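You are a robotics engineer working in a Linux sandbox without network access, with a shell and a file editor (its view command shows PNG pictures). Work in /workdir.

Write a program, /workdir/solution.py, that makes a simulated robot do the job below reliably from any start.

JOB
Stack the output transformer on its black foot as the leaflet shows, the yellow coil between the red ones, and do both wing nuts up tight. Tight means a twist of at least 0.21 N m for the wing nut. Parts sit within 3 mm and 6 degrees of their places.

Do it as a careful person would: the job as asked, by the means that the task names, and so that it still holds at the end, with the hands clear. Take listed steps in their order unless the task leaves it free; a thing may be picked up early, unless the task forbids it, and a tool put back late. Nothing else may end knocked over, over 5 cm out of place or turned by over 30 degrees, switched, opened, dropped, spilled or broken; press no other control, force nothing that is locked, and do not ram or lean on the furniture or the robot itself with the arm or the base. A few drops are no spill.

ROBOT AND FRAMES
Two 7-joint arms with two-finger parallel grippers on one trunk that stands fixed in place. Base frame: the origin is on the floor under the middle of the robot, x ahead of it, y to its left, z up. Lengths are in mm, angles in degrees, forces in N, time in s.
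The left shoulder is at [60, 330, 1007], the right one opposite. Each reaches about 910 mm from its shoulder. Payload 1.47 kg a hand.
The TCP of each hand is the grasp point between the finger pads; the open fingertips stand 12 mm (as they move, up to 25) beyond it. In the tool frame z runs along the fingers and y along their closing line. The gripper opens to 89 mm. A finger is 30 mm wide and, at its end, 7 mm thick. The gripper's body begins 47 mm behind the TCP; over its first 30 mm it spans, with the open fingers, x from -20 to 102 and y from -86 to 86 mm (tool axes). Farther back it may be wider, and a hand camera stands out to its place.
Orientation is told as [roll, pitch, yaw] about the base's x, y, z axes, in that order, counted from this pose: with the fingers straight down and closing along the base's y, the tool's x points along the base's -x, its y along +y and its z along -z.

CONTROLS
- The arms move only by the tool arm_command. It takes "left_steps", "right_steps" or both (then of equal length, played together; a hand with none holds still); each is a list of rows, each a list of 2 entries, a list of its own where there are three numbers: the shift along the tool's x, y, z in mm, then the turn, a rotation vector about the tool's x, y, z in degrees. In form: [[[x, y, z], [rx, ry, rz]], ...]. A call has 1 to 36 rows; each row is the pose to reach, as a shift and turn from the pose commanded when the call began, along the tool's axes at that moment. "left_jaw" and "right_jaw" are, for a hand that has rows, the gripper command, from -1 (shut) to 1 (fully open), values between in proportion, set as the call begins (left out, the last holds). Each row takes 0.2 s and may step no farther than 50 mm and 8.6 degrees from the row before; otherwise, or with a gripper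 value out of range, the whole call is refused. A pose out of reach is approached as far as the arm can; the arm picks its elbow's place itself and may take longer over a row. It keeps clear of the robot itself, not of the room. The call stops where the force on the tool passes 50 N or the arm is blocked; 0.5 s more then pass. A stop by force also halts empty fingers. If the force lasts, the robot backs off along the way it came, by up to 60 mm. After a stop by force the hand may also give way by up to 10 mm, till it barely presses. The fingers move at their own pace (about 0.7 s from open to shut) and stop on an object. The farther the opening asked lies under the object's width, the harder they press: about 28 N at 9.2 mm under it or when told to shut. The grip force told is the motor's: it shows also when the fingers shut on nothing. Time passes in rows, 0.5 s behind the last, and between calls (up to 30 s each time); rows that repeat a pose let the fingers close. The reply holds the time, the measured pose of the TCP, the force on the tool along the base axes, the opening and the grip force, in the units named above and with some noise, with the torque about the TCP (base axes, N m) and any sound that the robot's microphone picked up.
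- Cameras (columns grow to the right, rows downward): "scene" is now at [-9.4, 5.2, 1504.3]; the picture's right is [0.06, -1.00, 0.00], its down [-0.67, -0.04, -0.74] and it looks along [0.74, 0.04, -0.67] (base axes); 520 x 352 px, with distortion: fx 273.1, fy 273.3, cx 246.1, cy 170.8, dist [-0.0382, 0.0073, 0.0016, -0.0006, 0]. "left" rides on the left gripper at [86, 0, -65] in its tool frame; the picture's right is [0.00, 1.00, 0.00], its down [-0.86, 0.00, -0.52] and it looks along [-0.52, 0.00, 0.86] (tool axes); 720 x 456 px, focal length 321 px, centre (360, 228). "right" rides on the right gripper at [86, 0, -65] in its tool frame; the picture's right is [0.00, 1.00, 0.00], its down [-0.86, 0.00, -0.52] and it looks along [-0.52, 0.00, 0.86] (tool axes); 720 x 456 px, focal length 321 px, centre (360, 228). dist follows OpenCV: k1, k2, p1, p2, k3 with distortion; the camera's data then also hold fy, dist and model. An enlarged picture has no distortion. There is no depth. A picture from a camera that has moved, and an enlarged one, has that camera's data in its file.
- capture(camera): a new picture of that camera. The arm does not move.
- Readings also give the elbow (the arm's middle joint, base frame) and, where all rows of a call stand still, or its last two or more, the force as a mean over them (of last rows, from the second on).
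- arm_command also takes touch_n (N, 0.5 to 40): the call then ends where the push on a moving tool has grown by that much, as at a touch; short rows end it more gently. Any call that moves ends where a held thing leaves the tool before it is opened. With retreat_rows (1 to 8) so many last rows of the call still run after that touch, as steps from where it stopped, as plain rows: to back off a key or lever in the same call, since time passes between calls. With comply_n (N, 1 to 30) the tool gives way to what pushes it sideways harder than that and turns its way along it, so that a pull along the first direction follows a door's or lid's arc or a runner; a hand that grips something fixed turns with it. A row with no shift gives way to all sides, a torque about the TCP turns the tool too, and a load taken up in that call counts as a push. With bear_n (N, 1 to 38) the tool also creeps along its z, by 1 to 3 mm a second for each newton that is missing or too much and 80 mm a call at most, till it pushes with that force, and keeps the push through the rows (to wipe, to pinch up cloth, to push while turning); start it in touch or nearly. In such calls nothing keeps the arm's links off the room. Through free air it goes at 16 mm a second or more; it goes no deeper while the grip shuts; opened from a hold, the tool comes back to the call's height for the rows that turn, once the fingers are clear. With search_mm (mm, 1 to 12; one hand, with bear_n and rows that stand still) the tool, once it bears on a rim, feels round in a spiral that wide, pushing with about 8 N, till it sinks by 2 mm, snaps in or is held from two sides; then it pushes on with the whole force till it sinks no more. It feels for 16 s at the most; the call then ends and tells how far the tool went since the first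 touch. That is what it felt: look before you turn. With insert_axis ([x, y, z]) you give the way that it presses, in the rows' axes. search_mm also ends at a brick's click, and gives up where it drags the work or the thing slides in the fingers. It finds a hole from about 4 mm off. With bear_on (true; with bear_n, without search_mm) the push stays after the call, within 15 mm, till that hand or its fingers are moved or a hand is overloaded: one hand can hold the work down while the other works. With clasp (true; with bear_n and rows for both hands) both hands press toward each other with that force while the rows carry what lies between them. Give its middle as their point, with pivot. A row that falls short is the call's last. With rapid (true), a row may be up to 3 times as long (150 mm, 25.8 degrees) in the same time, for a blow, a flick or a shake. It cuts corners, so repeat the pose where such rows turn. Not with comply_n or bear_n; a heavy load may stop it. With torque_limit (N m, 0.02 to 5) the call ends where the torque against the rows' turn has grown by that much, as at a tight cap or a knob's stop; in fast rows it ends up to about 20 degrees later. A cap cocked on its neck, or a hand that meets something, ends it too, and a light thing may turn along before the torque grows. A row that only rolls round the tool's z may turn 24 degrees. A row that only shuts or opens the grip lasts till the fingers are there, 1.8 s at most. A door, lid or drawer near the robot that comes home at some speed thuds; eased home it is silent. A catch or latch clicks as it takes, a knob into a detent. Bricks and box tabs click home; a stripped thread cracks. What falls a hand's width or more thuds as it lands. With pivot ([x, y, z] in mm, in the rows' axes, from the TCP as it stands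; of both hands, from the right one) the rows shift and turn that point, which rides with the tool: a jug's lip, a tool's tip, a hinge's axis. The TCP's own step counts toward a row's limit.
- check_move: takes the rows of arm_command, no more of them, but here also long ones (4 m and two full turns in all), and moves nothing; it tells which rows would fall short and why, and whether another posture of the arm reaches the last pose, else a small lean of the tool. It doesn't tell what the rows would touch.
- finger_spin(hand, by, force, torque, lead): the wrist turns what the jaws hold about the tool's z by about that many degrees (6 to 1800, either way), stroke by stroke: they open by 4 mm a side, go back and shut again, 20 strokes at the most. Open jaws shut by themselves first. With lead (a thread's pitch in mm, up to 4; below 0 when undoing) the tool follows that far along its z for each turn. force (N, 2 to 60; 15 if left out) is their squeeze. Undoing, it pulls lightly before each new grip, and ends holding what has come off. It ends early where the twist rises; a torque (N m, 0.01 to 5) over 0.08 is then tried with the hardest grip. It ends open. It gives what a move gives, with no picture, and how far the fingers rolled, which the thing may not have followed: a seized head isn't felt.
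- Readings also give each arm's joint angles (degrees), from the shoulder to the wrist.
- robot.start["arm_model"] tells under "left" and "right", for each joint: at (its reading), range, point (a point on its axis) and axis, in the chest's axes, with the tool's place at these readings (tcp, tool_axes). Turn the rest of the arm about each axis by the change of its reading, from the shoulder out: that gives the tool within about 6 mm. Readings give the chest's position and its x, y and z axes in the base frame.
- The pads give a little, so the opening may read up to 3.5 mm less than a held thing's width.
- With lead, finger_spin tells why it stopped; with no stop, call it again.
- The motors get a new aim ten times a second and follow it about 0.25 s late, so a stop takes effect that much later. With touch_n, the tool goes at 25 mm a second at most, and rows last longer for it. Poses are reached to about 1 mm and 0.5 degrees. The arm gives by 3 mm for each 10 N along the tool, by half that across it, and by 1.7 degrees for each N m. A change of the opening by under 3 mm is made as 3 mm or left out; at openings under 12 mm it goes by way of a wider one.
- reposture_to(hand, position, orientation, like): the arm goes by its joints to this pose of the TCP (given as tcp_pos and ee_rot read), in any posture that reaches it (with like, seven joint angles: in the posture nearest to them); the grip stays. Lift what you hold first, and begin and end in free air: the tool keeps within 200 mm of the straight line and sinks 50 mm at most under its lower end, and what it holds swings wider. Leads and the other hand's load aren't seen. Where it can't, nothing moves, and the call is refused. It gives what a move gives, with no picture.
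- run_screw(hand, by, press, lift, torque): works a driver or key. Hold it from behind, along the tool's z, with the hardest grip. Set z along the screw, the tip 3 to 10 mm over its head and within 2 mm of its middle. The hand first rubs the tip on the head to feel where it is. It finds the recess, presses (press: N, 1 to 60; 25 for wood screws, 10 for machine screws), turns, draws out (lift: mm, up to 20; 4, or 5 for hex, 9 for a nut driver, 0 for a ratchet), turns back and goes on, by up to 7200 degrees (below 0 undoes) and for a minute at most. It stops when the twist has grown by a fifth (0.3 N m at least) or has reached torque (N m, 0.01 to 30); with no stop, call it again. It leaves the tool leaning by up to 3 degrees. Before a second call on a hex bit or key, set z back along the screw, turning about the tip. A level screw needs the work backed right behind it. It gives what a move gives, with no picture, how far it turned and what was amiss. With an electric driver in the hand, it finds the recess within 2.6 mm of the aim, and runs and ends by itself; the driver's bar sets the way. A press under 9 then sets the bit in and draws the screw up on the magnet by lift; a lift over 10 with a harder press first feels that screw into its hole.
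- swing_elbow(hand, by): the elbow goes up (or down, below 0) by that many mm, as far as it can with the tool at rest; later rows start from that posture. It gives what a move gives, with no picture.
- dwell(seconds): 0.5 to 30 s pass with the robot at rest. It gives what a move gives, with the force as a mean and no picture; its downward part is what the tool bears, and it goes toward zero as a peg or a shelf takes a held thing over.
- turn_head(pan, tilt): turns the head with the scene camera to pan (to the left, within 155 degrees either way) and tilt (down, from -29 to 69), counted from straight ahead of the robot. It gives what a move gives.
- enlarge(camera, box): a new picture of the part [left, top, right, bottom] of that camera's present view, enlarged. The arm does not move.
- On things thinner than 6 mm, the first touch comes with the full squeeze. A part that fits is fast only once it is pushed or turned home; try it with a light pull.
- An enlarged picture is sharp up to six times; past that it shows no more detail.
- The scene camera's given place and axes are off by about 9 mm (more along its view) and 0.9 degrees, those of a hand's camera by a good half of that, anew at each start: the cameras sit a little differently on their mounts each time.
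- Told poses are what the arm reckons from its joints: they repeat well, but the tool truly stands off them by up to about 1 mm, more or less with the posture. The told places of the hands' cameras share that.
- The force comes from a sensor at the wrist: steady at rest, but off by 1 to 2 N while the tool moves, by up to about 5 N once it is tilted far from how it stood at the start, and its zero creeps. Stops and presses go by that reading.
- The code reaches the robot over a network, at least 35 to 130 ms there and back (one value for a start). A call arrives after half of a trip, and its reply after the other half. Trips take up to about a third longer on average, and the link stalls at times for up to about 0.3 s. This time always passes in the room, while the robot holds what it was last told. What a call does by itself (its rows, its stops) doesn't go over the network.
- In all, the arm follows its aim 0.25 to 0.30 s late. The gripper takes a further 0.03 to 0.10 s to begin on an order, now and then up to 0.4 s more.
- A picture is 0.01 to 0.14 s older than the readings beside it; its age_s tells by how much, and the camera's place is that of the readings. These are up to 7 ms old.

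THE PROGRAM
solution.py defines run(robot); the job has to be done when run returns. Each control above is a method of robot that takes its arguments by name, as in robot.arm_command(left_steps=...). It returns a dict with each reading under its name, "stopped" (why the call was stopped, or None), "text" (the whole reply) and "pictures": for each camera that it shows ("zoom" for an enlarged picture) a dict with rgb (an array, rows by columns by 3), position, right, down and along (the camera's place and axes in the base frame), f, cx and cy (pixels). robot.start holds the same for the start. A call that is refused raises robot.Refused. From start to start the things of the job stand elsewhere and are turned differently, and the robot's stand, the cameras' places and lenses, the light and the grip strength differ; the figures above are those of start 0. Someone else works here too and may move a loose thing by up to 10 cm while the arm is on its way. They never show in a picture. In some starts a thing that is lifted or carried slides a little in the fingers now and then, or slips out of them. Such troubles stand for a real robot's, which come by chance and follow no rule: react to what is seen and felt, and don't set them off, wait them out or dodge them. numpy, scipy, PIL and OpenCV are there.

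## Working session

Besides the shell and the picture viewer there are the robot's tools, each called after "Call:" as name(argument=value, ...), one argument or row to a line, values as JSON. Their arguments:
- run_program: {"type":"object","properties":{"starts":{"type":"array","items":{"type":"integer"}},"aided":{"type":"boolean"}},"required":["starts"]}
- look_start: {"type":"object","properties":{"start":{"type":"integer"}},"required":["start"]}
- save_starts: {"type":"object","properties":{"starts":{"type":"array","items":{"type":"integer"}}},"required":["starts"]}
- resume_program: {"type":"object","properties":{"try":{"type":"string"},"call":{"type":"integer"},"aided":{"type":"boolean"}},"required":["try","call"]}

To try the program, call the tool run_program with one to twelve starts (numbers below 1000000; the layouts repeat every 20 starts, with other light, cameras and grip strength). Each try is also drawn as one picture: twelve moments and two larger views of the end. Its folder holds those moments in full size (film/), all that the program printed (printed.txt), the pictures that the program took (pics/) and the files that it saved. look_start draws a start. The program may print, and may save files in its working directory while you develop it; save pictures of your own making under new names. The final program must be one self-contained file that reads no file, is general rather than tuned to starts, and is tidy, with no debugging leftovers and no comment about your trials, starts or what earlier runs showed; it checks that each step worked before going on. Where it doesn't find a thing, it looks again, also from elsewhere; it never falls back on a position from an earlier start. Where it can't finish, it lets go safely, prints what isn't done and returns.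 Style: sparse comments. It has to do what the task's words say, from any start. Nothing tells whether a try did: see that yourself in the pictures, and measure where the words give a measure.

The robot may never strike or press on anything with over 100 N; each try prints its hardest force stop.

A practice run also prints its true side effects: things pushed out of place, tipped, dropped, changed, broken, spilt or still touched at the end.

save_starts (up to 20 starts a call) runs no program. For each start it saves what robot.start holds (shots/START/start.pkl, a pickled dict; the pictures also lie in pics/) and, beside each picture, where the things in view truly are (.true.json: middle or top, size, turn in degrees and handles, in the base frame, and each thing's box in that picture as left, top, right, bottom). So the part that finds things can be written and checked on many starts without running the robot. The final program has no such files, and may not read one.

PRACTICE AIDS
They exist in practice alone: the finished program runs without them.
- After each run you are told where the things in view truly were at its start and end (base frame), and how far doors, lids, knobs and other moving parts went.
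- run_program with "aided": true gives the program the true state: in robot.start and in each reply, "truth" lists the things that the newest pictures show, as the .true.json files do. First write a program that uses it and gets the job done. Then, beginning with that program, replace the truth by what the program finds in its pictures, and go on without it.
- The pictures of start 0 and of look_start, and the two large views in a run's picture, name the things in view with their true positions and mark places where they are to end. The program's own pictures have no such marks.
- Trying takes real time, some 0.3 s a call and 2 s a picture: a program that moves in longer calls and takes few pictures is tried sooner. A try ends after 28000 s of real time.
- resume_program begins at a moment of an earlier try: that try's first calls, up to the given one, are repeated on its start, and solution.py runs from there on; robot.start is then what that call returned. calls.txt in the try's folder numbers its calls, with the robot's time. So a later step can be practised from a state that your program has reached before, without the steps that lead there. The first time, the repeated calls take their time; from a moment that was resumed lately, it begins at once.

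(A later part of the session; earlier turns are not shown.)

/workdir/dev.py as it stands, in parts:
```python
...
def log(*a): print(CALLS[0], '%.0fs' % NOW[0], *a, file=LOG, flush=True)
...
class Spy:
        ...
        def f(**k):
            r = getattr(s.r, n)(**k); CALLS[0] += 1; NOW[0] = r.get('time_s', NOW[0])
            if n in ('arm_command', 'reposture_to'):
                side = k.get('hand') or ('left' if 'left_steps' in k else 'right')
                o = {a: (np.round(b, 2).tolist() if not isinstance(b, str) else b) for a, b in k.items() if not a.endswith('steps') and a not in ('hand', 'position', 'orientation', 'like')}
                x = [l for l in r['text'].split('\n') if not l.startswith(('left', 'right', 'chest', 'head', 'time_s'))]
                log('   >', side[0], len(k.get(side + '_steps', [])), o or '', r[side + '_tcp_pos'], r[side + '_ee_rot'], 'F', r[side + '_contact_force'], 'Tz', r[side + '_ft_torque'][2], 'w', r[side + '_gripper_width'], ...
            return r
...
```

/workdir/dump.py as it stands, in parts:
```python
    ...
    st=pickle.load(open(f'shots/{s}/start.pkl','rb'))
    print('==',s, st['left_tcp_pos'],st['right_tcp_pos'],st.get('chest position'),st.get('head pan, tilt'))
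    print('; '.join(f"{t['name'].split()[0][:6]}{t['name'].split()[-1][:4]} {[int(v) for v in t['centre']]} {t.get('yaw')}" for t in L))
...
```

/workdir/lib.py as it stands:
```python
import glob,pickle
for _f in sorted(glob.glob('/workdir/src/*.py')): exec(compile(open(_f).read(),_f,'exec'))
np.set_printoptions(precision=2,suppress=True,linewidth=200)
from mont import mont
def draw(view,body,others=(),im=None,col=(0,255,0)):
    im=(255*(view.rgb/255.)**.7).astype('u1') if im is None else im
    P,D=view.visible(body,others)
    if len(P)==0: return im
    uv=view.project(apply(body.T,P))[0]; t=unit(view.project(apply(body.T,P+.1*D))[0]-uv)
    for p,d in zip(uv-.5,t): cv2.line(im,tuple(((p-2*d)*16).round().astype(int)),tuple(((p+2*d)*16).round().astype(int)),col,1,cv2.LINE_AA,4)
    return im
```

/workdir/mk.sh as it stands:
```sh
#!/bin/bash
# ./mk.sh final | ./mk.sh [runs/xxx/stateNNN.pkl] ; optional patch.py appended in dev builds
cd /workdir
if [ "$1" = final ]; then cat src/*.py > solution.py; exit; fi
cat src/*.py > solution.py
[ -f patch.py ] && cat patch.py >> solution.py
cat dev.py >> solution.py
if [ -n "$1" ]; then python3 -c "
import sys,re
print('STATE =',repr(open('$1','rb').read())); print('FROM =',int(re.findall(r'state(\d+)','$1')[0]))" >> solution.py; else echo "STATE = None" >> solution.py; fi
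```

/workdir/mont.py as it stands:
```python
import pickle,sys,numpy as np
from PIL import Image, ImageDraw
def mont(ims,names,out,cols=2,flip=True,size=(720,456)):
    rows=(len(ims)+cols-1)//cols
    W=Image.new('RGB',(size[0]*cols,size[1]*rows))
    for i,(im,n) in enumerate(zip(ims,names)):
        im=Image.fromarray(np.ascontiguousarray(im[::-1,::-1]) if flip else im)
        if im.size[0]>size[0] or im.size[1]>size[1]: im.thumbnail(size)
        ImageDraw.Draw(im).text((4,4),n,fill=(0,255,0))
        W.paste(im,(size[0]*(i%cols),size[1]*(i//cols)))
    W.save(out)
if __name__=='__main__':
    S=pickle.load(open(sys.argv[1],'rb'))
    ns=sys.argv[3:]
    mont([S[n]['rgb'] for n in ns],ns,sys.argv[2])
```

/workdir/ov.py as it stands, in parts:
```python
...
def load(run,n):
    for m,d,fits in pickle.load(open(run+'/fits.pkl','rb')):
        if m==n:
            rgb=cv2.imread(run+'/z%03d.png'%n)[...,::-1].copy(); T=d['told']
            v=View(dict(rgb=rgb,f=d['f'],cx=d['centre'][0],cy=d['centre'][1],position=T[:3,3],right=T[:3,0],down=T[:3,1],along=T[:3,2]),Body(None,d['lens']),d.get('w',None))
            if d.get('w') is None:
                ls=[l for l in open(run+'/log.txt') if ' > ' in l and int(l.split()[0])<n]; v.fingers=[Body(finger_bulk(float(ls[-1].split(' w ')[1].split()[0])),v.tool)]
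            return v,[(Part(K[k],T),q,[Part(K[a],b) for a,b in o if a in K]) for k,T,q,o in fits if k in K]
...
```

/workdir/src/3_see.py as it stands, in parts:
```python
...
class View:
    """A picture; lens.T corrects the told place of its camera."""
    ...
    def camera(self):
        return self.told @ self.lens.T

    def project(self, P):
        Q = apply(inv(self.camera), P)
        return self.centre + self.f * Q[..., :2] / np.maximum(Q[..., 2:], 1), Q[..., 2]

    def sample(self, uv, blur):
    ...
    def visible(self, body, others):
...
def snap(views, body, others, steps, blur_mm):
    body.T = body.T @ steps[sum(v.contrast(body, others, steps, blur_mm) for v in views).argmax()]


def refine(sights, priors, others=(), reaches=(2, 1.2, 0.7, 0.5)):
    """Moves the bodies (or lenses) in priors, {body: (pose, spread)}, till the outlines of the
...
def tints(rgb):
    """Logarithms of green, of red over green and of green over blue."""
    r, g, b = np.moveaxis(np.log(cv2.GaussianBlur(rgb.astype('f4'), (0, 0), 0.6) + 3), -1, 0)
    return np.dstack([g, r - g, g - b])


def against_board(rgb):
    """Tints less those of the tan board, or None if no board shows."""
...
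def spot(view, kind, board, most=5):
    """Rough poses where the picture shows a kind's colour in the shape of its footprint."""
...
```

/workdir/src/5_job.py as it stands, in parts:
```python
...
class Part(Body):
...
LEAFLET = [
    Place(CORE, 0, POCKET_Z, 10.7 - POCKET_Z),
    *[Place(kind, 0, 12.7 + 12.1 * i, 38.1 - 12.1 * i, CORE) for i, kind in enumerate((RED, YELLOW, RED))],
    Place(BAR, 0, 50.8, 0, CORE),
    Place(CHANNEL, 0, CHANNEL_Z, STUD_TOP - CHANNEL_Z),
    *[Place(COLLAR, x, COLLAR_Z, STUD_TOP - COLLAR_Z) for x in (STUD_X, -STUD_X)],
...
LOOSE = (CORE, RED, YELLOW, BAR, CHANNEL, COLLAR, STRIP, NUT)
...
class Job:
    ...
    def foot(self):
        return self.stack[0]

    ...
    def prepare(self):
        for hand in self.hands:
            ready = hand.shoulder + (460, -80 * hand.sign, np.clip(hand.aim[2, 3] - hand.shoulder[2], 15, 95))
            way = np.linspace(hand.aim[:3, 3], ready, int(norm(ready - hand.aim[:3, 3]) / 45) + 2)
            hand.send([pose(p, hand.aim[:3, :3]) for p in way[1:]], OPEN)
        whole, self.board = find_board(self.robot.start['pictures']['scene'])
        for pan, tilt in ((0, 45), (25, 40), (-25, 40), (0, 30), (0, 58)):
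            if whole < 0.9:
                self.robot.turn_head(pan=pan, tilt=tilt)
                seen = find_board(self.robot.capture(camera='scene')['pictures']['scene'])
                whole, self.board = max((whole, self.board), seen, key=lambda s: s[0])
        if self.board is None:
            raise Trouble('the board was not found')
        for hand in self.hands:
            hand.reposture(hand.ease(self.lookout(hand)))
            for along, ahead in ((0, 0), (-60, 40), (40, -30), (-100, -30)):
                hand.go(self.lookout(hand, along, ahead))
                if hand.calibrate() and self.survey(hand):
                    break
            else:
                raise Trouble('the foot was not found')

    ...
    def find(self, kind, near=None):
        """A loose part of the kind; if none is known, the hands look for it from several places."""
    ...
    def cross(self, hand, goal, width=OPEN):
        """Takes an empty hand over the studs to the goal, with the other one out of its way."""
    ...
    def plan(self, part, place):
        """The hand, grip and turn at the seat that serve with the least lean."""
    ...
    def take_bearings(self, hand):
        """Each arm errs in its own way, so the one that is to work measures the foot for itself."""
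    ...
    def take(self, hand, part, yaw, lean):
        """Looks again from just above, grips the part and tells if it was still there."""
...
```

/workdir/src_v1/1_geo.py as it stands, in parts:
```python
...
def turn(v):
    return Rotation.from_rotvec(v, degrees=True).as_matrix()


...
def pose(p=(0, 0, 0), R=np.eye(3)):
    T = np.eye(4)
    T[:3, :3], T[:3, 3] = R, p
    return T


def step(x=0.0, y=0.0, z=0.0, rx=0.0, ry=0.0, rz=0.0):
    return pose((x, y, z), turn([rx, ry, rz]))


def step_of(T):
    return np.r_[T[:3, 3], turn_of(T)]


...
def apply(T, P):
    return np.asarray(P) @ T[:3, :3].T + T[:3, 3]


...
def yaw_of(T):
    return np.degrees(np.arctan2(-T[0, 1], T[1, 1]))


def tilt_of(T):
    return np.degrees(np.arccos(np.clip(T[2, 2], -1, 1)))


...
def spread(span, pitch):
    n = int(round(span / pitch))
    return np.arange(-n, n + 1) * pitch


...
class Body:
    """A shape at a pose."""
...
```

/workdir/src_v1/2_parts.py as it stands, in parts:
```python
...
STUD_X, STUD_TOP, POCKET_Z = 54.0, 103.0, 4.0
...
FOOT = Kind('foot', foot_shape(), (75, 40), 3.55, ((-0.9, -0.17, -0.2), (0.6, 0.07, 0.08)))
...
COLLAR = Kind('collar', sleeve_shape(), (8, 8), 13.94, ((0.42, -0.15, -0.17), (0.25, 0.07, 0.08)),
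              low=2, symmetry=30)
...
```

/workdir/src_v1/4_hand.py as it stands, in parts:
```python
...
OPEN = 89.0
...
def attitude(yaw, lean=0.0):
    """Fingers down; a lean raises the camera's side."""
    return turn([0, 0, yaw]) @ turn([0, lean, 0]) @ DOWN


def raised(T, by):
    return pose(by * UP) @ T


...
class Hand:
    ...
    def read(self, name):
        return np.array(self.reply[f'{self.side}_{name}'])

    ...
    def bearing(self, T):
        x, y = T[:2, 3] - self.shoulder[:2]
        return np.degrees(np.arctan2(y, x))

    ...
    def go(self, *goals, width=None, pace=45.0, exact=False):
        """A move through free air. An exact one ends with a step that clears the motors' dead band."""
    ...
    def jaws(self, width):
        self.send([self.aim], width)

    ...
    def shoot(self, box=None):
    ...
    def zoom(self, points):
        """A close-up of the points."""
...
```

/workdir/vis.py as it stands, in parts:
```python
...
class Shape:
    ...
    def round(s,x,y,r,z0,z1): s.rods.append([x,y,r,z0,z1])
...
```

```bash
cd /workdir && for s in 2 5 6 7 8; do echo s$s; awk '/BUILD 9/{f=1} f' runs/019_start$s/log.txt | grep -E "fit wing|fit foot|NOTE" | tail -22 | sed -E 's/.*fit (wing nut|foot) \[[0-9.]+ (-?[0-9]+)[.0-9]* ([0-9.]+) .*\] ([0-9.]+).*/\2:\3/; s/.*NOTE//' | tr '\n' ' '; echo; done
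```

```text
s2
-105:756.3 -409:756.3 -104:872.7 -105:870.7 -50:756.1 -104:850.3 -50:756.1 -104:850.8 -104:845.0 -104:844.4 -104:844.9 -104:844.5 -104:843.2 -104:843.4 -104:843.6  TIGHT6 3:845.9 3:845.4 3:845.4  TIGHT2 -104:844.2  TIGHT0 
s5
-50:756.9 3:851.5 -409:756.9 -104:873.1 -104:875.6 -50:757.0 -104:851.0 -50:757.0 -104:850.5 -104:846.3 -104:844.7 -104:845.6 -104:845.3 -104:844.6 -104:844.9  TIGHT5 3:845.9 3:845.3 3:846.0  TIGHT2 -104:845.0  TIGHT0 
s6
27:757.1 -116:757.1 -409:757.1 -104:874.3 -99:884.8 -50:757.1 -104:851.1 -50:757.1 -104:850.7 -104:846.8 -104:845.4 -104:846.0 -104:845.2 -104:844.7 -104:845.0  TIGHT5 3:845.8 3:845.2 4:846.1  TIGHT2 -104:844.8  TIGHT0 
s7
-130:756.6 -410:756.6 -103:872.5 -104:874.5 -50:756.4 -104:850.4 -50:756.4 -104:850.7 -104:845.2 -104:845.1 -104:844.6 -104:844.6 -104:843.3 -104:844.2 -104:843.7 -104:843.9  TIGHT7 3:846.4 3:845.9  TIGHT1 -104:844.1  TIGHT0 
s8
-9:757.6 10:757.6 -411:757.5 -105:874.9 -105:874.3 -51:757.4 -105:851.6 -51:757.4 -105:851.9 -106:846.5 -106:844.3 -105:846.0 -105:845.0 -105:845.2 -105:845.2  TIGHT5 2:845.9 2:846.5 2:846.1  TIGHT2 -105:845.4  TIGHT0 
```

```bash
cd /workdir && sed -i 's/if whole < 0.9:/if whole < 0.93:/' src/5_job.py && cat > patch.py <<'E'


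def mess(self):
    import pickle
    self.prepare()
    rng = np.random.default_rng(int(abs(self.robot.start['left_tcp_pos'][0]) * 10))
    data = []
    force = rng.random() < 2 and FORCE[0]; 
    for place in LEAFLET:
        kind = place.kind
        try:
            part = self.find(kind)
            hand, yaw, lean, _ = self.plan(part, place)
            if hand is not self.measured_by: self.take_bearings(hand)
            self.take(hand, part, yaw, lean)
            hard = rng.random() < 0.5
            a = rng.uniform(0, 2 * np.pi); off = rng.uniform(0, 14) * np.array([np.cos(a), np.sin(a), 0])
            rx, ry = (rng.choice([-1, 1]) * 38, rng.uniform(-10, 10)) if hard else rng.uniform(-8, 8, 2)
            if hard and kind.small and rng.random() < .6: rx, ry = rng.uniform(-20, 20), 52
            T = raised(hand.aim, 30)
            hand.go(T, pace=15)
            tip = pose(apply(T, (0, 0, 15)))
            T2 = pose(off) @ tip @ pose(R=T[:3, :3] @ turn([rx, -ry, 0]) @ T[:3, :3].T) @ inv(tip) @ T @ step(rz=rng.uniform(-25, 25))
            if not data:
                r = self.robot.check_move(**{hand.side + '_steps': [step_of(inv(hand.aim) @ X).reshape(2, 3).tolist() for X in (T2, pose((400, 0, 0)) @ T2)]})
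                print({k: v for k, v in r.items() if not k.startswith(('left_', 'right_', 'chest'))})
            hand.go(T2, pace=20)
            hand.jaws(OPEN)
            near = apply(hand.tool, (0, 0, 15))
            hand.go(raised(hand.aim, 40))
            views = []
            for roll in (-45, 45):
                T = pose((*near[:2], self.floor + STUD_TOP + 35))
                self.cross(hand, pose(T[:3, 3], attitude(hand.bearing(T) + 180 + roll)))
                if not views: views.append(hand.shoot())
                r = 35 + kind.half[0]
                views.append(hand.zoom(np.array([(*near[:2], self.floor + 10)]) + [(r, 0, 0), (-r, 0, 0), (0, r, 0), (0, -r, 0)]))
            data.append(dict(kind=kind.name, near=near, board=self.board, foot=self.foot.T, hard=hard,
                             views=[dict(rgb=v.rgb, f=v.f, centre=v.centre, told=v.told, lens=v.lens.T) for v in views]))
            log('NOTE', kind.name, hard)
        except Trouble as t:
            log('TROUBLE mess', t); hand.go(raised(hand.aim, 60)); hand.jaws(OPEN)
            self.loose = [p for p in self.loose if p is not part]
    pickle.dump(data, open('mess.pkl', 'wb'))
FORCE = [1]
Job.work = mess
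E
./mk.sh
```

```text
(no output)
```

Call:
run_program(
  starts=[3,9,10],
)

```text
start 3: the program ran to its end; ended at 54 s after 31 calls; force stops 0; side effects: none; picture: runs/020_start3/film.png
truly, at the start (base frame, mm): three-legged iron core middle [756.0, 170.0, 782.0], turned -90.0 degrees; red coil middle [706.0, 305.0, 763.0], turned -90.0 degrees; yellow coil middle [788.0, 305.0, 763.0], turned -90.0 degrees; red coil middle [624.0, 305.0, 763.0], turned -90.0 degrees; iron bar middle [656.0, 170.0, 771.0], turned -90.0 degrees; steel clamp channel middle [711.0, -260.0, 768.0], turned -90.0 degrees; terminal strip middle [781.0, -260.0, 770.0], turned -90.0 degrees; white collar middle [641.0, -230.0, 764.0], turned -90.0 degrees; white collar middle [641.0, -290.0, 764.0], turned -90.0 degrees; wing nut middle [691.0, -410.0, 766.0], turned -20.0 degrees; wing nut middle [771.0, -410.0, 766.0], turned 10.0 degrees; transformer foot middle [696.0, -50.0, 808.0], turned -90.0 degrees; transformer board middle [686.0, -50.0, 758.0], turned -90.0 degrees; folded teal t-shirt middle [707.0, -633.0, 774.0], turned -89.0 degrees; folded teal t-shirt middle [713.0, -628.0, 754.0], turned -91.0 degrees
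truly, at the end (base frame, mm): three-legged iron core middle [755.0, 174.0, 789.0], turned -80.0 degrees; red coil middle [706.0, 305.0, 763.0], turned -90.0 degrees; yellow coil middle [788.0, 305.0, 763.0], turned -90.0 degrees; red coil middle [624.0, 305.0, 763.0], turned -90.0 degrees; iron bar middle [656.0, 170.0, 771.0], turned -90.0 degrees; steel clamp channel middle [711.0, -260.0, 768.0], turned -90.0 degrees; terminal strip middle [781.0, -260.0, 770.0], turned -90.0 degrees; white collar middle [641.0, -230.0, 764.0], turned -90.0 degrees; white collar middle [641.0, -290.0, 764.0], turned -90.0 degrees; transformer foot middle [696.0, -50.0, 808.0], turned -90.0 degrees; transformer board middle [686.0, -50.0, 758.0], turned -90.0 degrees; teal t-shirt middle [684.0, 491.0, 789.0], its own corners (two of the hem, then the upper outer ends) [[692.0, 398.0, 748.0], [665.0, 502.0, 747.0], [813.0, 411.0, 757.0], [624.0, 422.0, 746.0]], the middle of its top edge [716.0, 602.0, 750.0], 12% lying open; folded teal t-shirt middle [707.0, -633.0, 774.0], turned -89.0 degrees; folded teal t-shirt middle [713.0, -628.0, 754.0], turned -91.0 degrees; leaflet middle [1053.0, -55.0, 878.0], turned -95.0 degrees
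{'stopped': None, 'text': 'left hand would fall short: row 2 (row 2: the arm is stretched; short by 401.0 mm and 2.0 degrees; no clear posture reaches the last pose from here)', 'left hand would fall short': 'row 2 (row 2: the arm is stretched; short by 401.0 mm and 2.0 degrees; no clear posture reaches the last pose from here)', 'pictures': {}}
n(robot)
         ~~~~^^^^^^^
  File "solution.py", line 1189, in run
    job.work()
    ~~~~~~~~^^
  File "solution.py", line 1204, in mess
    hand, yaw, lean, _ = self.plan(part, place)
                         ~~~~~~~~~^^^^^^^^^^^^^
  File "solution.py", line 1285, in g
    try: r = f(self, *a, **k)
             ~^^^^^^^^^^^^^^^
  File "solution.py", line 927, in plan
    put = self.seat(place) @ step(rz=seat_yaw - yaw) @ inv(level(part.T)) @ take
          ~~~~~~~~~^^^^^^^
  File "solution.py", line 909, in seat
    host = next(p for p in self.stack if p.kind is place.host)
StopIteration

start 9: the program ran to its end; ended at 53 s after 31 calls; force stops 0; side effects: none; picture: runs/020_start9/film.png
truly, at the start (base frame, mm): three-legged iron core middle [756.0, 170.0, 782.0], turned -90.0 degrees; red coil middle [706.0, 305.0, 763.0], turned -90.0 degrees; yellow coil middle [788.0, 305.0, 763.0], turned -90.0 degrees; red coil middle [624.0, 305.0, 763.0], turned -90.0 degrees; iron bar middle [656.0, 170.0, 771.0], turned -90.0 degrees; steel clamp channel middle [711.0, -260.0, 768.0], turned -90.0 degrees; terminal strip middle [781.0, -260.0, 770.0], turned -90.0 degrees; white collar middle [641.0, -230.0, 764.0], turned -90.0 degrees; white collar middle [641.0, -290.0, 764.0], turned -90.0 degrees; wing nut middle [691.0, -410.0, 766.0], turned -20.0 degrees; wing nut middle [771.0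, -410.0, 766.0], turned 10.0 degrees; transformer foot middle [696.0, -50.0, 808.0], turned -90.0 degrees; transformer board middle [686.0, -50.0, 758.0], turned -90.0 degrees; teal t-shirt middle [684.0, 491.0, 789.0], its own corners (two of the hem, then the upper outer ends) [[692.0, 398.0, 748.0], [665.0, 502.0, 747.0], [813.0, 411.0, 757.0], [624.0, 422.0, 746.0]], the middle of its top edge [716.0, 602.0, 750.0], 12% lying open
truly, at the end (base frame, mm): three-legged iron core middle [735.0, 174.0, 777.0], turned -92.0 degrees; red coil middle [706.0, 305.0, 763.0], turned -90.0 degrees; yellow coil middle [788.0, 305.0, 763.0], turned -90.0 degrees; red coil middle [624.0, 305.0, 763.0], turned -90.0 degrees; iron bar middle [656.0, 170.0, 771.0], turned -90.0 degrees; steel clamp channel middle [711.0, -260.0, 768.0], turned -90.0 degrees; terminal strip middle [781.0, -260.0, 770.0], turned -90.0 degrees; white collar middle [641.0, -230.0, 764.0], turned -90.0 degrees; white collar middle [641.0, -290.0, 764.0], turned -90.0 degrees; transformer foot middle [696.0, -50.0, 808.0], turned -90.0 degrees; transformer board middle [686.0, -50.0, 758.0], turned -90.0 degrees; teal t-shirt middle [684.0, 491.0, 789.0], its own corners (two of the hem, then the upper outer ends) [[692.0, 398.0, 748.0], [665.0, 502.0, 747.0], [813.0, 411.0, 757.0], [624.0, 422.0, 746.0]], the middle of its top edge [716.0, 602.0, 750.0], 12% lying open; folded teal t-shirt middle [707.0, -633.0, 774.0], turned -89.0 degrees; folded teal t-shirt middle [713.0, -628.0, 754.0], turned -91.0 degrees; leaflet middle [1063.0, -142.0, 878.0], turned -87.0 degrees
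{'stopped': None, 'text': 'left hand would fall short: row 2 (row 2: the arm is stretched; short by 403.0 mm and 2.0 degrees; no clear posture reaches the last pose from here)', 'left hand would fall short': 'row 2 (row 2: the arm is stretched; short by 403.0 mm and 2.0 degrees; no clear posture reaches the last pose from here)', 'pictures': {}}
n(robot)
         ~~~~^^^^^^^
  File "solution.py", line 1189, in run
    job.work()
    ~~~~~~~~^^
  File "solution.py", line 1204, in mess
    hand, yaw, lean, _ = self.plan(part, place)
                         ~~~~~~~~~^^^^^^^^^^^^^
  File "solution.py", line 1285, in g
    try: r = f(self, *a, **k)
             ~^^^^^^^^^^^^^^^
  File "solution.py", line 927, in plan
    put = self.seat(place) @ step(rz=seat_yaw - yaw) @ inv(level(part.T)) @ take
          ~~~~~~~~~^^^^^^^
  File "solution.py", line 909, in seat
    host = next(p for p in self.stack if p.kind is place.host)
StopIteration

start 10: the program ran to its end; ended at 54 s after 31 calls; force stops 0; side effects: none; picture: runs/020_start10/film.png
truly, at the start (base frame, mm): three-legged iron core middle [756.0, 170.0, 782.0], turned -90.0 degrees; red coil middle [706.0, 305.0, 763.0], turned -90.0 degrees; yellow coil middle [788.0, 305.0, 763.0], turned -90.0 degrees; red coil middle [624.0, 305.0, 763.0], turned -90.0 degrees; iron bar middle [656.0, 170.0, 771.0], turned -90.0 degrees; steel clamp channel middle [711.0, -260.0, 768.0], turned -90.0 degrees; terminal strip middle [781.0, -260.0, 770.0], turned -90.0 degrees; white collar middle [641.0, -230.0, 764.0], turned -90.0 degrees; white collar middle [641.0, -290.0, 764.0], turned -90.0 degrees; wing nut middle [691.0, -410.0, 766.0], turned -20.0 degrees; wing nut middle [771.0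, -410.0, 766.0], turned 10.0 degrees; teal t-shirt middle [684.0, 491.0, 789.0], its own corners (two of the hem, then the upper outer ends) [[692.0, 398.0, 748.0], [665.0, 502.0, 747.0], [813.0, 411.0, 757.0], [624.0, 422.0, 746.0]], the middle of its top edge [716.0, 602.0, 750.0], 12% lying open
truly, at the end (base frame, mm): three-legged iron core middle [783.0, 170.0, 777.0], turned -90.0 degrees; red coil middle [706.0, 305.0, 763.0], turned -90.0 degrees; yellow coil middle [788.0, 305.0, 763.0], turned -90.0 degrees; red coil middle [624.0, 305.0, 763.0], turned -90.0 degrees; iron bar middle [656.0, 170.0, 771.0], turned -90.0 degrees; steel clamp channel middle [711.0, -260.0, 768.0], turned -90.0 degrees; terminal strip middle [781.0, -260.0, 770.0], turned -90.0 degrees; white collar middle [641.0, -230.0, 764.0], turned -90.0 degrees; white collar middle [641.0, -290.0, 764.0], turned -90.0 degrees; transformer foot middle [696.0, -50.0, 808.0], turned -90.0 degrees; transformer board middle [686.0, -50.0, 758.0], turned -90.0 degrees; leaflet middle [1057.0, 22.0, 878.0], turned -84.0 degrees; teal t-shirt middle [684.0, 491.0, 789.0], its own corners (two of the hem, then the upper outer ends) [[692.0, 398.0, 748.0], [665.0, 502.0, 747.0], [813.0, 411.0, 757.0], [624.0, 422.0, 746.0]], the middle of its top edge [716.0, 602.0, 750.0], 12% lying open; folded teal t-shirt middle [707.0, -633.0, 774.0], turned -89.0 degrees; folded teal t-shirt middle [713.0, -628.0, 754.0], turned -91.0 degrees
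{'stopped': None, 'text': 'left hand would fall short: row 2 (row 2: the arm is stretched; short by 385.0 mm and 0.0 degrees; no clear posture reaches the last pose from here)', 'left hand would fall short': 'row 2 (row 2: the arm is stretched; short by 385.0 mm and 0.0 degrees; no clear posture reaches the last pose from here)', 'pictures': {}}
n(robot)
         ~~~~^^^^^^^
  File "solution.py", line 1189, in run
    job.work()
    ~~~~~~~~^^
  File "solution.py", line 1204, in mess
    hand, yaw, lean, _ = self.plan(part, place)
                         ~~~~~~~~~^^^^^^^^^^^^^
  File "solution.py", line 1285, in g
    try: r = f(self, *a, **k)
             ~^^^^^^^^^^^^^^^
  File "solution.py", line 927, in plan
    put = self.seat(place) @ step(rz=seat_yaw - yaw) @ inv(level(part.T)) @ take
          ~~~~~~~~~^^^^^^^
  File "solution.py", line 909, in seat
    host = next(p for p in self.stack if p.kind is place.host)
StopIteration
```

```bash
cd /workdir && python3 - <<'E'
s=open('patch.py').read()
s=s.replace("self.plan(part, place)","self.plan(part, LEAFLET[0])").replace("if not data:","if False:")
open('patch.py','w').write(s)
E
./mk.sh
```

```text
(no output)
```

Call:
run_program(
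  starts=[3,9,10],
)

```text
start 3: the program ran to its end; ended at 258 s after 173 calls; force stops 0; side effects: none; picture: runs/021_start3/film.png
truly, at the start (base frame, mm): three-legged iron core middle [756.0, 170.0, 782.0], turned -90.0 degrees; red coil middle [706.0, 305.0, 763.0], turned -90.0 degrees; yellow coil middle [788.0, 305.0, 763.0], turned -90.0 degrees; red coil middle [624.0, 305.0, 763.0], turned -90.0 degrees; iron bar middle [656.0, 170.0, 771.0], turned -90.0 degrees; steel clamp channel middle [711.0, -260.0, 768.0], turned -90.0 degrees; terminal strip middle [781.0, -260.0, 770.0], turned -90.0 degrees; white collar middle [641.0, -230.0, 764.0], turned -90.0 degrees; white collar middle [641.0, -290.0, 764.0], turned -90.0 degrees; wing nut middle [691.0, -410.0, 766.0], turned -20.0 degrees; wing nut middle [771.0, -410.0, 766.0], turned 10.0 degrees; transformer foot middle [696.0, -50.0, 808.0], turned -90.0 degrees; transformer board middle [686.0, -50.0, 758.0], turned -90.0 degrees; folded teal t-shirt middle [707.0, -633.0, 774.0], turned -89.0 degrees; folded teal t-shirt middle [713.0, -628.0, 754.0], turned -91.0 degrees
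truly, at the end (base frame, mm): three-legged iron core middle [755.0, 174.0, 789.0], turned -78.0 degrees; red coil middle [710.0, 303.0, 763.0], turned -98.0 degrees; yellow coil middle [786.0, 294.0, 763.0], turned -87.0 degrees; red coil middle [626.0, 307.0, 763.0], turned -93.0 degrees; iron bar middle [654.0, 175.0, 771.0], turned -109.0 degrees; steel clamp channel middle [731.0, -261.0, 770.0], turned -98.0 degrees; terminal strip middle [777.0, -271.0, 770.0], turned -106.0 degrees; white collar middle [649.0, -221.0, 764.0], turned -70.0 degrees; white collar middle [644.0, -289.0, 767.0], turned -72.0 degrees; wing nut middle [686.0, -395.0, 766.0], turned -8.0 degrees; wing nut middle [769.0, -408.0, 766.0], turned 11.0 degrees; folded teal t-shirt middle [707.0, -633.0, 774.0], turned -89.0 degrees; folded teal t-shirt middle [713.0, -628.0, 754.0], turned -91.0 degrees; teal t-shirt middle [684.0, 491.0, 789.0], its own corners (two of the hem, then the upper outer ends) [[692.0, 398.0, 748.0], [665.0, 502.0, 747.0], [813.0, 411.0, 757.0], [624.0, 422.0, 746.0]], the middle of its top edge [716.0, 602.0, 750.0], 12% lying open; transformer foot middle [696.0, -50.0, 808.0], turned -90.0 degrees; transformer board middle [686.0, -50.0, 758.0], turned -90.0 degrees

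start 9: the program ran to its end; ended at 253 s after 163 calls; force stops 0; side effects: none; picture: runs/021_start9/film.png
truly, at the start (base frame, mm): three-legged iron core middle [756.0, 170.0, 782.0], turned -90.0 degrees; red coil middle [706.0, 305.0, 763.0], turned -90.0 degrees; yellow coil middle [788.0, 305.0, 763.0], turned -90.0 degrees; red coil middle [624.0, 305.0, 763.0], turned -90.0 degrees; iron bar middle [656.0, 170.0, 771.0], turned -90.0 degrees; steel clamp channel middle [711.0, -260.0, 768.0], turned -90.0 degrees; terminal strip middle [781.0, -260.0, 770.0], turned -90.0 degrees; white collar middle [641.0, -230.0, 764.0], turned -90.0 degrees; white collar middle [641.0, -290.0, 764.0], turned -90.0 degrees; wing nut middle [691.0, -410.0, 766.0], turned -20.0 degrees; wing nut middle [771.0, -410.0, 766.0], turned 10.0 degrees; transformer foot middle [696.0, -50.0, 808.0], turned -90.0 degrees; transformer board middle [686.0, -50.0, 758.0], turned -90.0 degrees; teal t-shirt middle [684.0, 491.0, 789.0], its own corners (two of the hem, then the upper outer ends) [[692.0, 398.0, 748.0], [665.0, 502.0, 747.0], [813.0, 411.0, 757.0], [624.0, 422.0, 746.0]], the middle of its top edge [716.0, 602.0, 750.0], 12% lying open
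truly, at the end (base frame, mm): three-legged iron core middle [736.0, 174.0, 777.0], turned -92.0 degrees; red coil middle [727.0, 258.0, 763.0], turned -89.0 degrees; yellow coil middle [806.0, 301.0, 763.0], turned -94.0 degrees; red coil middle [648.0, 303.0, 763.0], turned -94.0 degrees; iron bar middle [644.0, 164.0, 771.0], turned -85.0 degrees; steel clamp channel middle [713.0, -263.0, 768.0], turned -83.0 degrees; terminal strip middle [790.0, -259.0, 770.0], turned -78.0 degrees; white collar middle [660.0, -234.0, 764.0], turned -92.0 degrees; white collar middle [618.0, -289.0, 764.0], turned -92.0 degrees; wing nut middle [689.0, -408.0, 766.0], turned -13.0 degrees; wing nut middle [766.0, -417.0, 766.0], turned 10.0 degrees; folded teal t-shirt middle [707.0, -633.0, 774.0], turned -89.0 degrees; folded teal t-shirt middle [713.0, -628.0, 754.0], turned -91.0 degrees; teal t-shirt middle [684.0, 491.0, 789.0], its own corners (two of the hem, then the upper outer ends) [[692.0, 398.0, 748.0], [665.0, 502.0, 747.0], [813.0, 411.0, 757.0], [624.0, 422.0, 746.0]], the middle of its top edge [716.0, 602.0, 750.0], 12% lying open; transformer foot middle [696.0, -50.0, 808.0], turned -90.0 degrees; transformer board middle [686.0, -50.0, 758.0], turned -90.0 degrees

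start 10: the program ran to its end; ended at 266 s after 179 calls; force stops 0; side effects: none; picture: runs/021_start10/film.png
truly, at the start (base frame, mm): three-legged iron core middle [756.0, 170.0, 782.0], turned -90.0 degrees; red coil middle [706.0, 305.0, 763.0], turned -90.0 degrees; yellow coil middle [788.0, 305.0, 763.0], turned -90.0 degrees; red coil middle [624.0, 305.0, 763.0], turned -90.0 degrees; iron bar middle [656.0, 170.0, 771.0], turned -90.0 degrees; steel clamp channel middle [711.0, -260.0, 768.0], turned -90.0 degrees; terminal strip middle [781.0, -260.0, 770.0], turned -90.0 degrees; white collar middle [641.0, -230.0, 764.0], turned -90.0 degrees; white collar middle [641.0, -290.0, 764.0], turned -90.0 degrees; wing nut middle [691.0, -410.0, 766.0], turned -20.0 degrees; wing nut middle [771.0, -410.0, 766.0], turned 10.0 degrees; teal t-shirt middle [684.0, 491.0, 789.0], its own corners (two of the hem, then the upper outer ends) [[692.0, 398.0, 748.0], [665.0, 502.0, 747.0], [813.0, 411.0, 757.0], [624.0, 422.0, 746.0]], the middle of its top edge [716.0, 602.0, 750.0], 12% lying open
truly, at the end (base frame, mm): three-legged iron core middle [757.0, 169.0, 782.0], turned -90.0 degrees; red coil middle [696.0, 309.0, 763.0], turned -92.0 degrees; yellow coil middle [794.0, 305.0, 763.0], turned -67.0 degrees; red coil middle [621.0, 302.0, 763.0], turned -90.0 degrees; iron bar middle [658.0, 168.0, 771.0], turned -113.0 degrees; steel clamp channel middle [722.0, -261.0, 770.0], turned -77.0 degrees; terminal strip middle [774.0, -252.0, 772.0], turned -98.0 degrees; white collar middle [622.0, -229.0, 764.0], turned -100.0 degrees; white collar middle [645.0, -276.0, 764.0], turned -22.0 degrees; wing nut middle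 [691.0, -410.0, 766.0], turned -20.0 degrees; wing nut middle [774.0, -407.0, 766.0], turned -7.0 degrees; folded teal t-shirt middle [707.0, -633.0, 774.0], turned -89.0 degrees; folded teal t-shirt middle [713.0, -628.0, 754.0], turned -91.0 degrees; teal t-shirt middle [684.0, 491.0, 789.0], its own corners (two of the hem, then the upper outer ends) [[692.0, 398.0, 748.0], [665.0, 502.0, 747.0], [813.0, 411.0, 757.0], [624.0, 422.0, 746.0]], the middle of its top edge [716.0, 602.0, 750.0], 12% lying open; transformer foot middle [696.0, -50.0, 808.0], turned -90.0 degrees; transformer board middle [686.0, -50.0, 758.0], turned -90.0 degrees
```

```bash
cd /workdir && cat > mv.py <<'E'
from lib import *
import sys
ims=[];names=[]
for d in sorted(glob.glob('runs/'+sys.argv[1]+'*')):
    for i,x in enumerate(pickle.load(open(d+'/mess.pkl','rb'))):
        ims.append((255*(x['views'][1]['rgb']/255.)**.8).astype('u1')); names.append(d[14:]+' %d '%i+x['kind']+' H'*int(x['hard']))
mont(ims,names,'pics/m.png',cols=6,size=(270,171))
E
python3 mv.py 021; grep -h TROUBLE runs/021*/log.txt
```

```text
60 108s TROUBLE in take the red coil is not where it was
60 108s TROUBLE mess the red coil is not where it was
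```

View /workdir/pics/m.png

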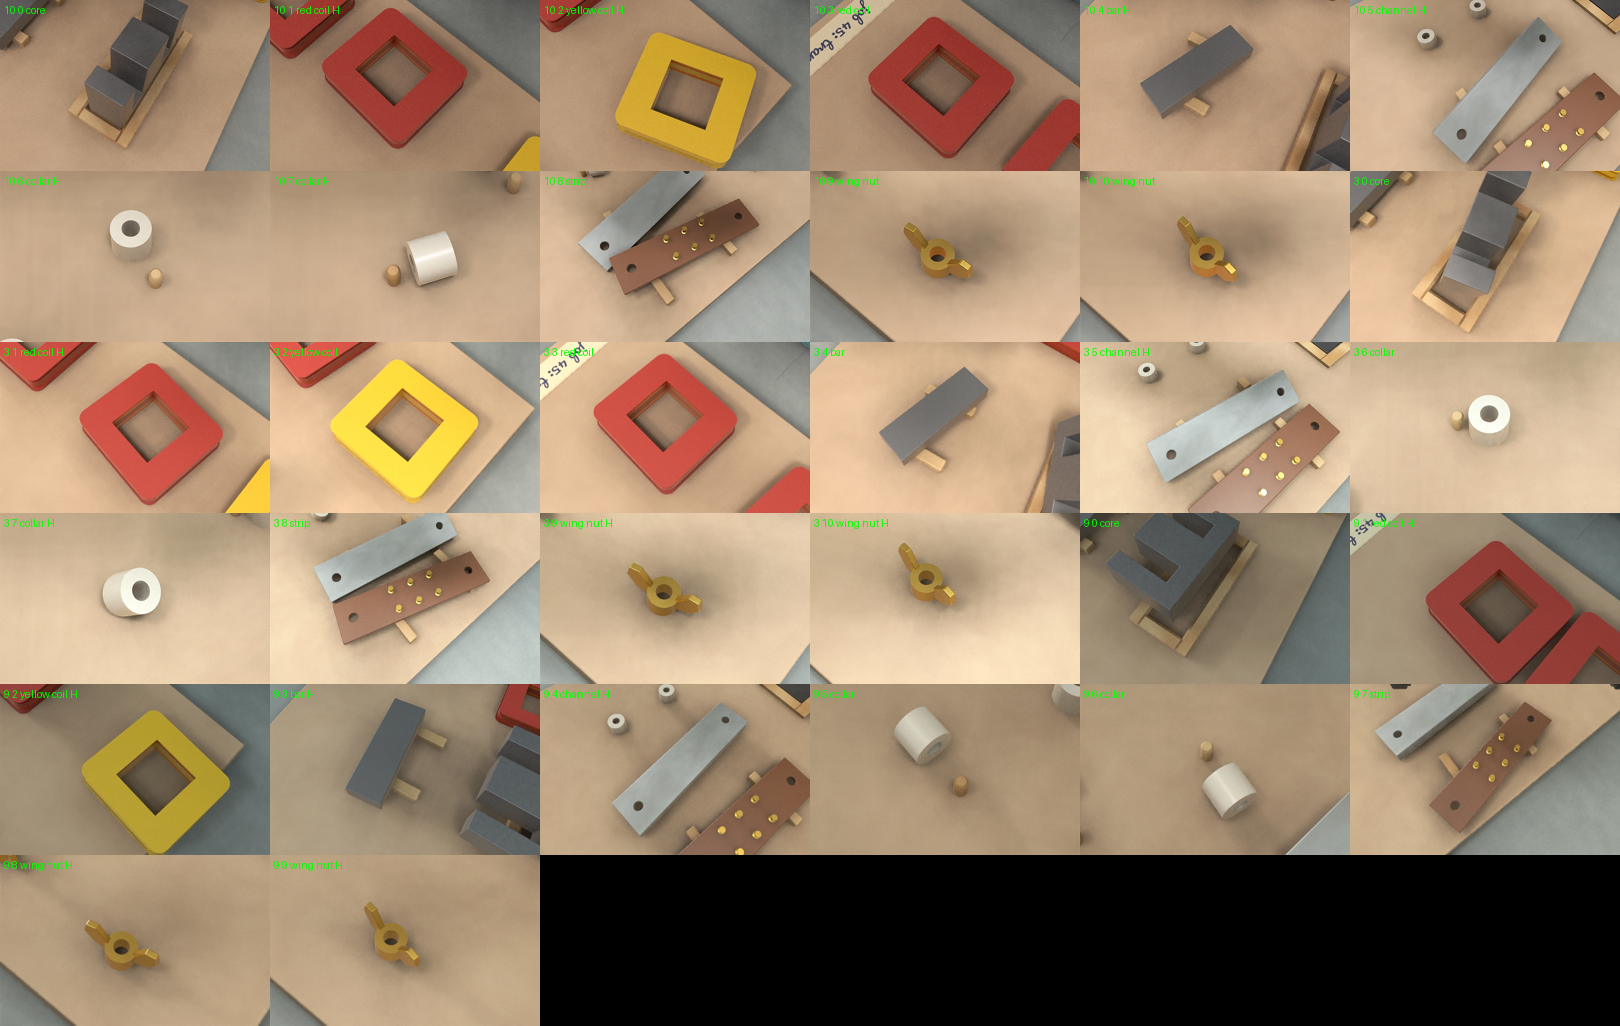

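```bash
cd /workdir && cat >> src/3_see.py <<'E'
def attitudes(kind):
    """Turns that cover the ways in which a fallen part may lie."""
    yaws = np.arange(0, 360, 15 if kind.small else 300 / 50 if kind.half[0] < 50 else 4)
    pitches = [0] if kind is COLLAR else spread(30, 15) if kind.small else spread(10, 10)
    angles = list(product(np.arange(0, 106, 15), pitches, yaws))
    return Rotation.from_euler('xyz', angles, degrees=True).as_matrix()


def match_from_above(view, kind, middle, span):
    """For each attitude, how well and where the outline fits, slid over a level plane."""
    cell = 0.8 if kind.small else 1.6
    eye, n = view.camera[:3, 3], int(span / cell)
    axis = spread(span + 1.5 * np.hypot(kind.half[0], kind.height), cell)
    x, y = np.meshgrid(axis, axis)
    uv, depth = view.project(middle + np.dstack([x, y, 0 * x]))
    plan = view.sample(uv, cell * view.f / np.median(depth) / 2) * np.ones(3, 'f4')
    gx, gy = (cv2.GaussianBlur(cv2.Sobel(plan, -1, *d), (0, 0), 0.7) / 2 for d in ((1, 0), (0, 1)))
    g = np.array([norm(gx * np.sin(a) - gy * np.cos(a), axis=-1) for a in np.arange(12) * np.pi / 12])
    g = np.maximum(g - 0.8 * np.roll(g, 6, 0), 0)
    windows = np.lib.stride_tricks.sliding_window_view(g / (g + 0.7), (2 * n + 1,) * 2, (1, 2))
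    found = []
    for R in attitudes(kind):
        body = Body(kind.shape, pose(middle, R) @ step(z=-kind.height / 2))
        P, D = view.visible(body, ())
        if len(P) < 15:
            continue
        a, b = (apply(body.T, Q) - eye for Q in (P, P + D))
        a, b = (eye[:2] + Q[:, :2] * (middle[2] - eye[2]) / Q[:, 2:] for Q in (a, b))
        way = np.round(np.arctan2(*(b - a).T[::-1]) * 12 / np.pi).astype(int) % 12
        u, v = np.clip(np.round((a - middle[:2] - axis[0]) / cell).astype(int) - n, 0, windows.shape[1] - 1).T
        score = windows[way, v, u].mean(0)
        j, i = np.unravel_index(score.argmax(), score.shape)
        found.append((score.max(), pose(((i - n) * cell, (j - n) * cell, 0)) @ body.T))
    return sorted(found, key=lambda f: -f[0])


def fit_lying(views, kind, middle, others, span=30, rise=18):
    """The best pose, in any attitude, that two views give for a part near middle, and its share."""
    starts = []
    for view in views:
        picked = []
        for _, T in match_from_above(view, kind, middle, span):
            if len(picked) < 15 and all(apart(kind, T, S) > (3 if kind.small else 6) for S in picked):
                picked.append(T)
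        starts += [(view, T) for T in picked]
    best = (0.0, None)
    for view, T in starts:
        body = Body(kind.shape, T)
        ray = inv(T)[:3, :3] @ (T[:3, 3] - view.camera[:3, 3])
        along = np.array([step(*ray * z / (T[2, :3] @ ray)) for z in spread(rise, 1.5)])
        snap(views, body, others, along, 1.0 if kind.small else 1.8)
        sd = [5, 5, 5, 15, 15, 0.01 if kind is COLLAR else 15]
        share = refine([(v, body) for v in views], {body: (body.T, sd)}, others, (3, 2.5, 2, 1.5, 1, 0.7, 0.5))
        best = max(best, (share, body.T), key=lambda b: b[0])
    return best


def apart(kind, A, B):
    """How far the middles and the axes of a part at two poses lie from each other."""
    a, b = (apply(T, (0, 0, kind.height / 2)) for T in (A, B))
    lengthwise = norm(np.cross(A[:3, 0], B[:3, 0])) * kind.half[0] * (kind is not COLLAR)
    return max(norm(a - b), lengthwise, norm(A[:3, 2] - B[:3, 2]) * max(kind.half[1], 12))


E
cat > t2.py <<'E'
from lib import *
import sys,time
K={k.name:k for k in LOOSE+(FOOT,)}
def mk(d):
    T=d['told']; return View(dict(rgb=d['rgb'],f=d['f'],cx=d['centre'][0],cy=d['centre'][1],position=T[:3,3],right=T[:3,0],down=T[:3,1],along=T[:3,2]),Body(None,d['lens']),88.7)
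def one(a):
    d,i,x=a; kind=K[x['kind']]; V=[mk(v) for v in x['views']]; t=time.time()
    sp=sorted(spot(V[0],kind,x['board']),key=lambda s:norm(s[1][:2,3]-x['near'][:2]))
    mid=np.r_[x['near'][:2],x['board'][2,3]+kind.stand+min(kind.height,30)/2]
    q,T=fit_lying(V[1:],kind,mid,[Part(FOOT,x['foot'])])
    c=apply(T,(0,0,kind.height/2))
    im=draw(V[1],Body(kind.shape,T))
    return '%s %d %-11s q%.2f %s tilt %.0f yaw %.0f low %.1f spot %s %.0fs'%(d[14:],i,x['kind'],q,c.round(),tilt_of(T),yaw_of(T),apply(T,kind.shape.marks[:,:3])[:,2].min(),[('%.2f'%s,int(norm(S[:2,3]-c[:2]))) for s,S in sp[:2]],time.time()-t),im
if __name__=='__main__':
    from multiprocessing import Pool
    A=[(d,i,x) for p in sys.argv[1].split(',') for d in sorted(glob.glob('runs/'+p+'*')) for i,x in enumerate(pickle.load(open(d+'/mess.pkl','rb'))) if len(sys.argv)<3 or x['kind'][:3] in sys.argv[2]]
    R=Pool(2).map(one,A)
    for r in R: print(r[0])
    mont([r[1] for r in R],[r[0][:18] for r in R],'pics/m.png',cols=5,size=(320,203))
E
OMP_NUM_THREADS=1 python3 t2.py 021
```

```text
10 0 core        q0.83 [758. 168. 781.] tilt 0 yaw -90 low 755.9 spot [('0.69', 1), ('0.73', 80)] 4s
10 1 red coil    q0.99 [697. 308. 762.] tilt 0 yaw -92 low 756.2 spot [('0.90', 0), ('0.26', 38)] 3s
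10 2 yellow coil q0.97 [795. 304. 762.] tilt 0 yaw -67 low 756.3 spot [('0.86', 0), ('0.24', 37)] 3s
10 3 red coil    q0.94 [622. 301. 762.] tilt 0 yaw 90 low 756.0 spot [('0.89', 1), ('0.26', 36)] 3s
10 4 bar         q0.95 [658. 166. 770.] tilt 0 yaw 67 low 764.0 spot [('0.98', 0), ('0.58', 110)] 3s
10 5 channel     q0.95 [ 722. -260.  770.] tilt 27 yaw 103 low 756.5 spot [('0.87', 1), ('0.65', 185)] 4s
10 6 collar      q0.98 [ 622. -228.  764.] tilt 0 yaw -15 low 756.8 spot [('0.72', 0), ('0.72', 64)] 1s
10 7 collar      q0.99 [ 646. -275.  764.] tilt 90 yaw -18 low 755.9 spot [('0.90', 1), ('0.42', 52)] 1s
10 8 strip       q0.75 [ 774. -251.  769.] tilt 3 yaw 82 low 762.9 spot [] 5s
10 9 wing nut    q0.95 [ 769. -414.  761.] tilt 1 yaw 3 low 756.9 spot [('0.46', 0), ('0.44', 79)] 3s
10 10 wing nut    q0.97 [ 774. -405.  761.] tilt 0 yaw -7 low 756.6 spot [('0.47', 5), ('0.45', 84)] 4s
3 0 core        q0.65 [755. 175. 789.] tilt 15 yaw 103 low 758.1 spot [('0.70', 5), ('0.73', 77)] 4s
3 1 red coil    q0.70 [710. 304. 764.] tilt 1 yaw -98 low 757.3 spot [('0.92', 1), ('0.34', 42)] 3s
3 2 yellow coil q0.77 [786. 296. 764.] tilt 0 yaw 93 low 757.8 spot [('0.85', 1), ('0.20', 36)] 3s
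3 3 red coil    q0.83 [625. 308. 763.] tilt 0 yaw 87 low 757.0 spot [('0.90', 3), ('0.28', 35)] 3s
3 4 bar         q0.59 [655. 175. 772.] tilt 1 yaw -109 low 765.0 spot [('0.94', 1), ('0.52', 118)] 3s
3 5 channel     q0.80 [ 735. -268.  742.] tilt 102 yaw -92 low 723.5 spot [('0.93', 5), ('0.74', 198)] 4s
3 6 collar      q0.65 [ 646. -221.  757.] tilt 1 yaw -90 low 749.6 spot [('0.73', 3), ('0.75', 70)] 1s
3 7 collar      q0.67 [ 643. -290.  761.] tilt 23 yaw 135 low 751.2 spot [('0.72', 2), ('0.58', 66)] 1s
3 8 strip       q0.69 [ 775. -270.  761.] tilt 0 yaw 74 low 758.1 spot [('0.19', 20)] 5s
3 9 wing nut    q0.68 [ 767. -407.  754.] tilt 1 yaw 11 low 749.2 spot [('0.46', 3), ('0.47', 76)] 3s
3 10 wing nut    q0.90 [ 683. -395.  755.] tilt 1 yaw 171 low 750.1 spot [('0.45', 3), ('0.24', 88)] 4s
9 0 core        q0.78 [735. 174. 777.] tilt 91 yaw 87 low 763.7 spot [('0.56', 20), ('0.76', 57)] 4s
9 1 red coil    q0.87 [647. 303. 762.] tilt 1 yaw 86 low 755.8 spot [('0.77', 0), ('0.24', 37)] 3s
9 2 yellow coil q0.96 [805. 300. 762.] tilt 1 yaw 86 low 755.7 spot [('0.85', 0), ('0.24', 38)] 3s
9 3 bar         q0.78 [643. 164. 771.] tilt 0 yaw 95 low 764.6 spot [('0.97', 0), ('0.65', 111)] 3s
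9 4 channel     q0.84 [ 721. -265.  764.] tilt 102 yaw -75 low 744.8 spot [('0.95', 8), ('0.70', 188)] 4s
9 5 collar      q0.97 [ 617. -288.  765.] tilt 89 yaw -91 low 756.9 spot [('0.93', 1), ('0.68', 62)] 1s
9 6 collar      q0.94 [ 660. -233.  765.] tilt 90 yaw -98 low 756.5 spot [('0.96', 1), ('0.93', 70)] 1s
9 7 strip       q0.59 [ 789. -258.  767.] tilt 3 yaw 102 low 764.1 spot [('0.19', 20)] 5s
9 8 wing nut    q0.95 [ 765. -416.  761.] tilt 1 yaw 11 low 756.9 spot [('0.58', 1), ('0.56', 75)] 3s
9 9 wing nut    q0.94 [ 689. -408.  762.] tilt 0 yaw 168 low 757.1 spot [('0.59', 3), ('0.64', 77)] 3s
```

```bash
cd /workdir && cat > t3.py <<'E'
from t2 import *
for d in sorted(glob.glob('runs/021*')):
    X=pickle.load(open(d+'/mess.pkl','rb'))
    for i in (0,len(X)-1): print(d,step_of(X[i]['views'][1]['lens']), X[i]['board'][2,3].round(1))
    for x in X:
        if x['kind']=='strip':
            v=mk(x['views'][0]); t=against_board(v.rgb); c={'3':(777,-271,769,-106),'9':(790,-259,769,-78),'0':(774,-252,770,-98)}[d[-1]]
            P=apply(step(*c[:3],rz=c[3]),[(a,b,0) for a in (-40,-30,30,40) for b in (-8,0,8)]); uv=v.project(P)[0].astype(int)
            print('  strip',np.median(t[uv[:,1],uv[:,0]],0), np.median(tints(v.rgb)[uv[:,1],uv[:,0]],0))
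E
python3 t3.py; grep -E "fit " runs/021_start3/log.txt | cut -d' ' -f7- | tail -22 | paste - -
```

```text
runs/021_start10 [ 5.31  0.96 -2.46  0.42  0.33 -0.11] 755.9
runs/021_start10 [-3.71 -2.64 -7.02  0.02  0.21 -0.41] 756.8
  strip [-0.93  0.27  0.12] [4.14 0.46 0.36]
runs/021_start3 [-6.38  2.07 -5.47 -0.14  0.08  0.5 ] 757.6
runs/021_start3 [ 2.79 -1.03  6.59 -0.1  -0.28 -0.13] 755.5
  strip [-0.72  0.23  0.07] [4.28 0.38 0.31]
runs/021_start9 [ 0.52  0.3  10.78  0.07  0.37  0.12] 756.7
runs/021_start9 [ 4.71  2.19 -2.07  0.1   0.28 -0.17] 757.7
  strip [-0.77  0.23  0.08] [4.13 0.41 0.35]
 fit - [648.5 158.3 992.7 y179.8 t22.2] 1.00 z006	 fit foot [695.9 -49.4 757.0 y90.0 t0.0] 0.88 z008
 fit - [661.0 -250.0 997.3 y-179.8 t22.0] 1.00 z012	 fit foot [696.5 -48.9 757.6 y89.7 t0.0] 0.54 z016
 fit core [755.9 171.0 757.1 y90.1 t0.0] 0.85 z018	 fit red coil [705.9 306.0 757.0 y-89.8 t0.0] 0.99 z032
 fit yellow coil [787.7 306.2 757.3 y90.2 t0.0] 1.00 z046	 fit red coil [624.0 306.0 756.9 y90.2 t0.0] 1.00 z060
 fit bar [656.0 170.5 765.2 y90.2 t0.0] 0.96 z074	 fit foot [696.5 -49.3 755.5 y89.4 t0.0] 0.55 z089
 fit channel [708.3 -259.3 756.7 y90.1 t0.0] 0.92 z091	 fit collar [640.6 -230.5 755.4 y90.0 t0.0] 0.71 z105
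 fit collar [640.4 -290.5 755.4 y90.0 t0.0] 0.65 z119	 fit strip [779.0 -260.0 759.8 y89.9 t0.0] 0.84 z133
 fit wing nut [771.2 -409.5 755.4 y-170.4 t0.0] 0.69 z147	 fit wing nut [690.2 -411.0 755.4 y159.1 t0.0] 0.77 z161
```

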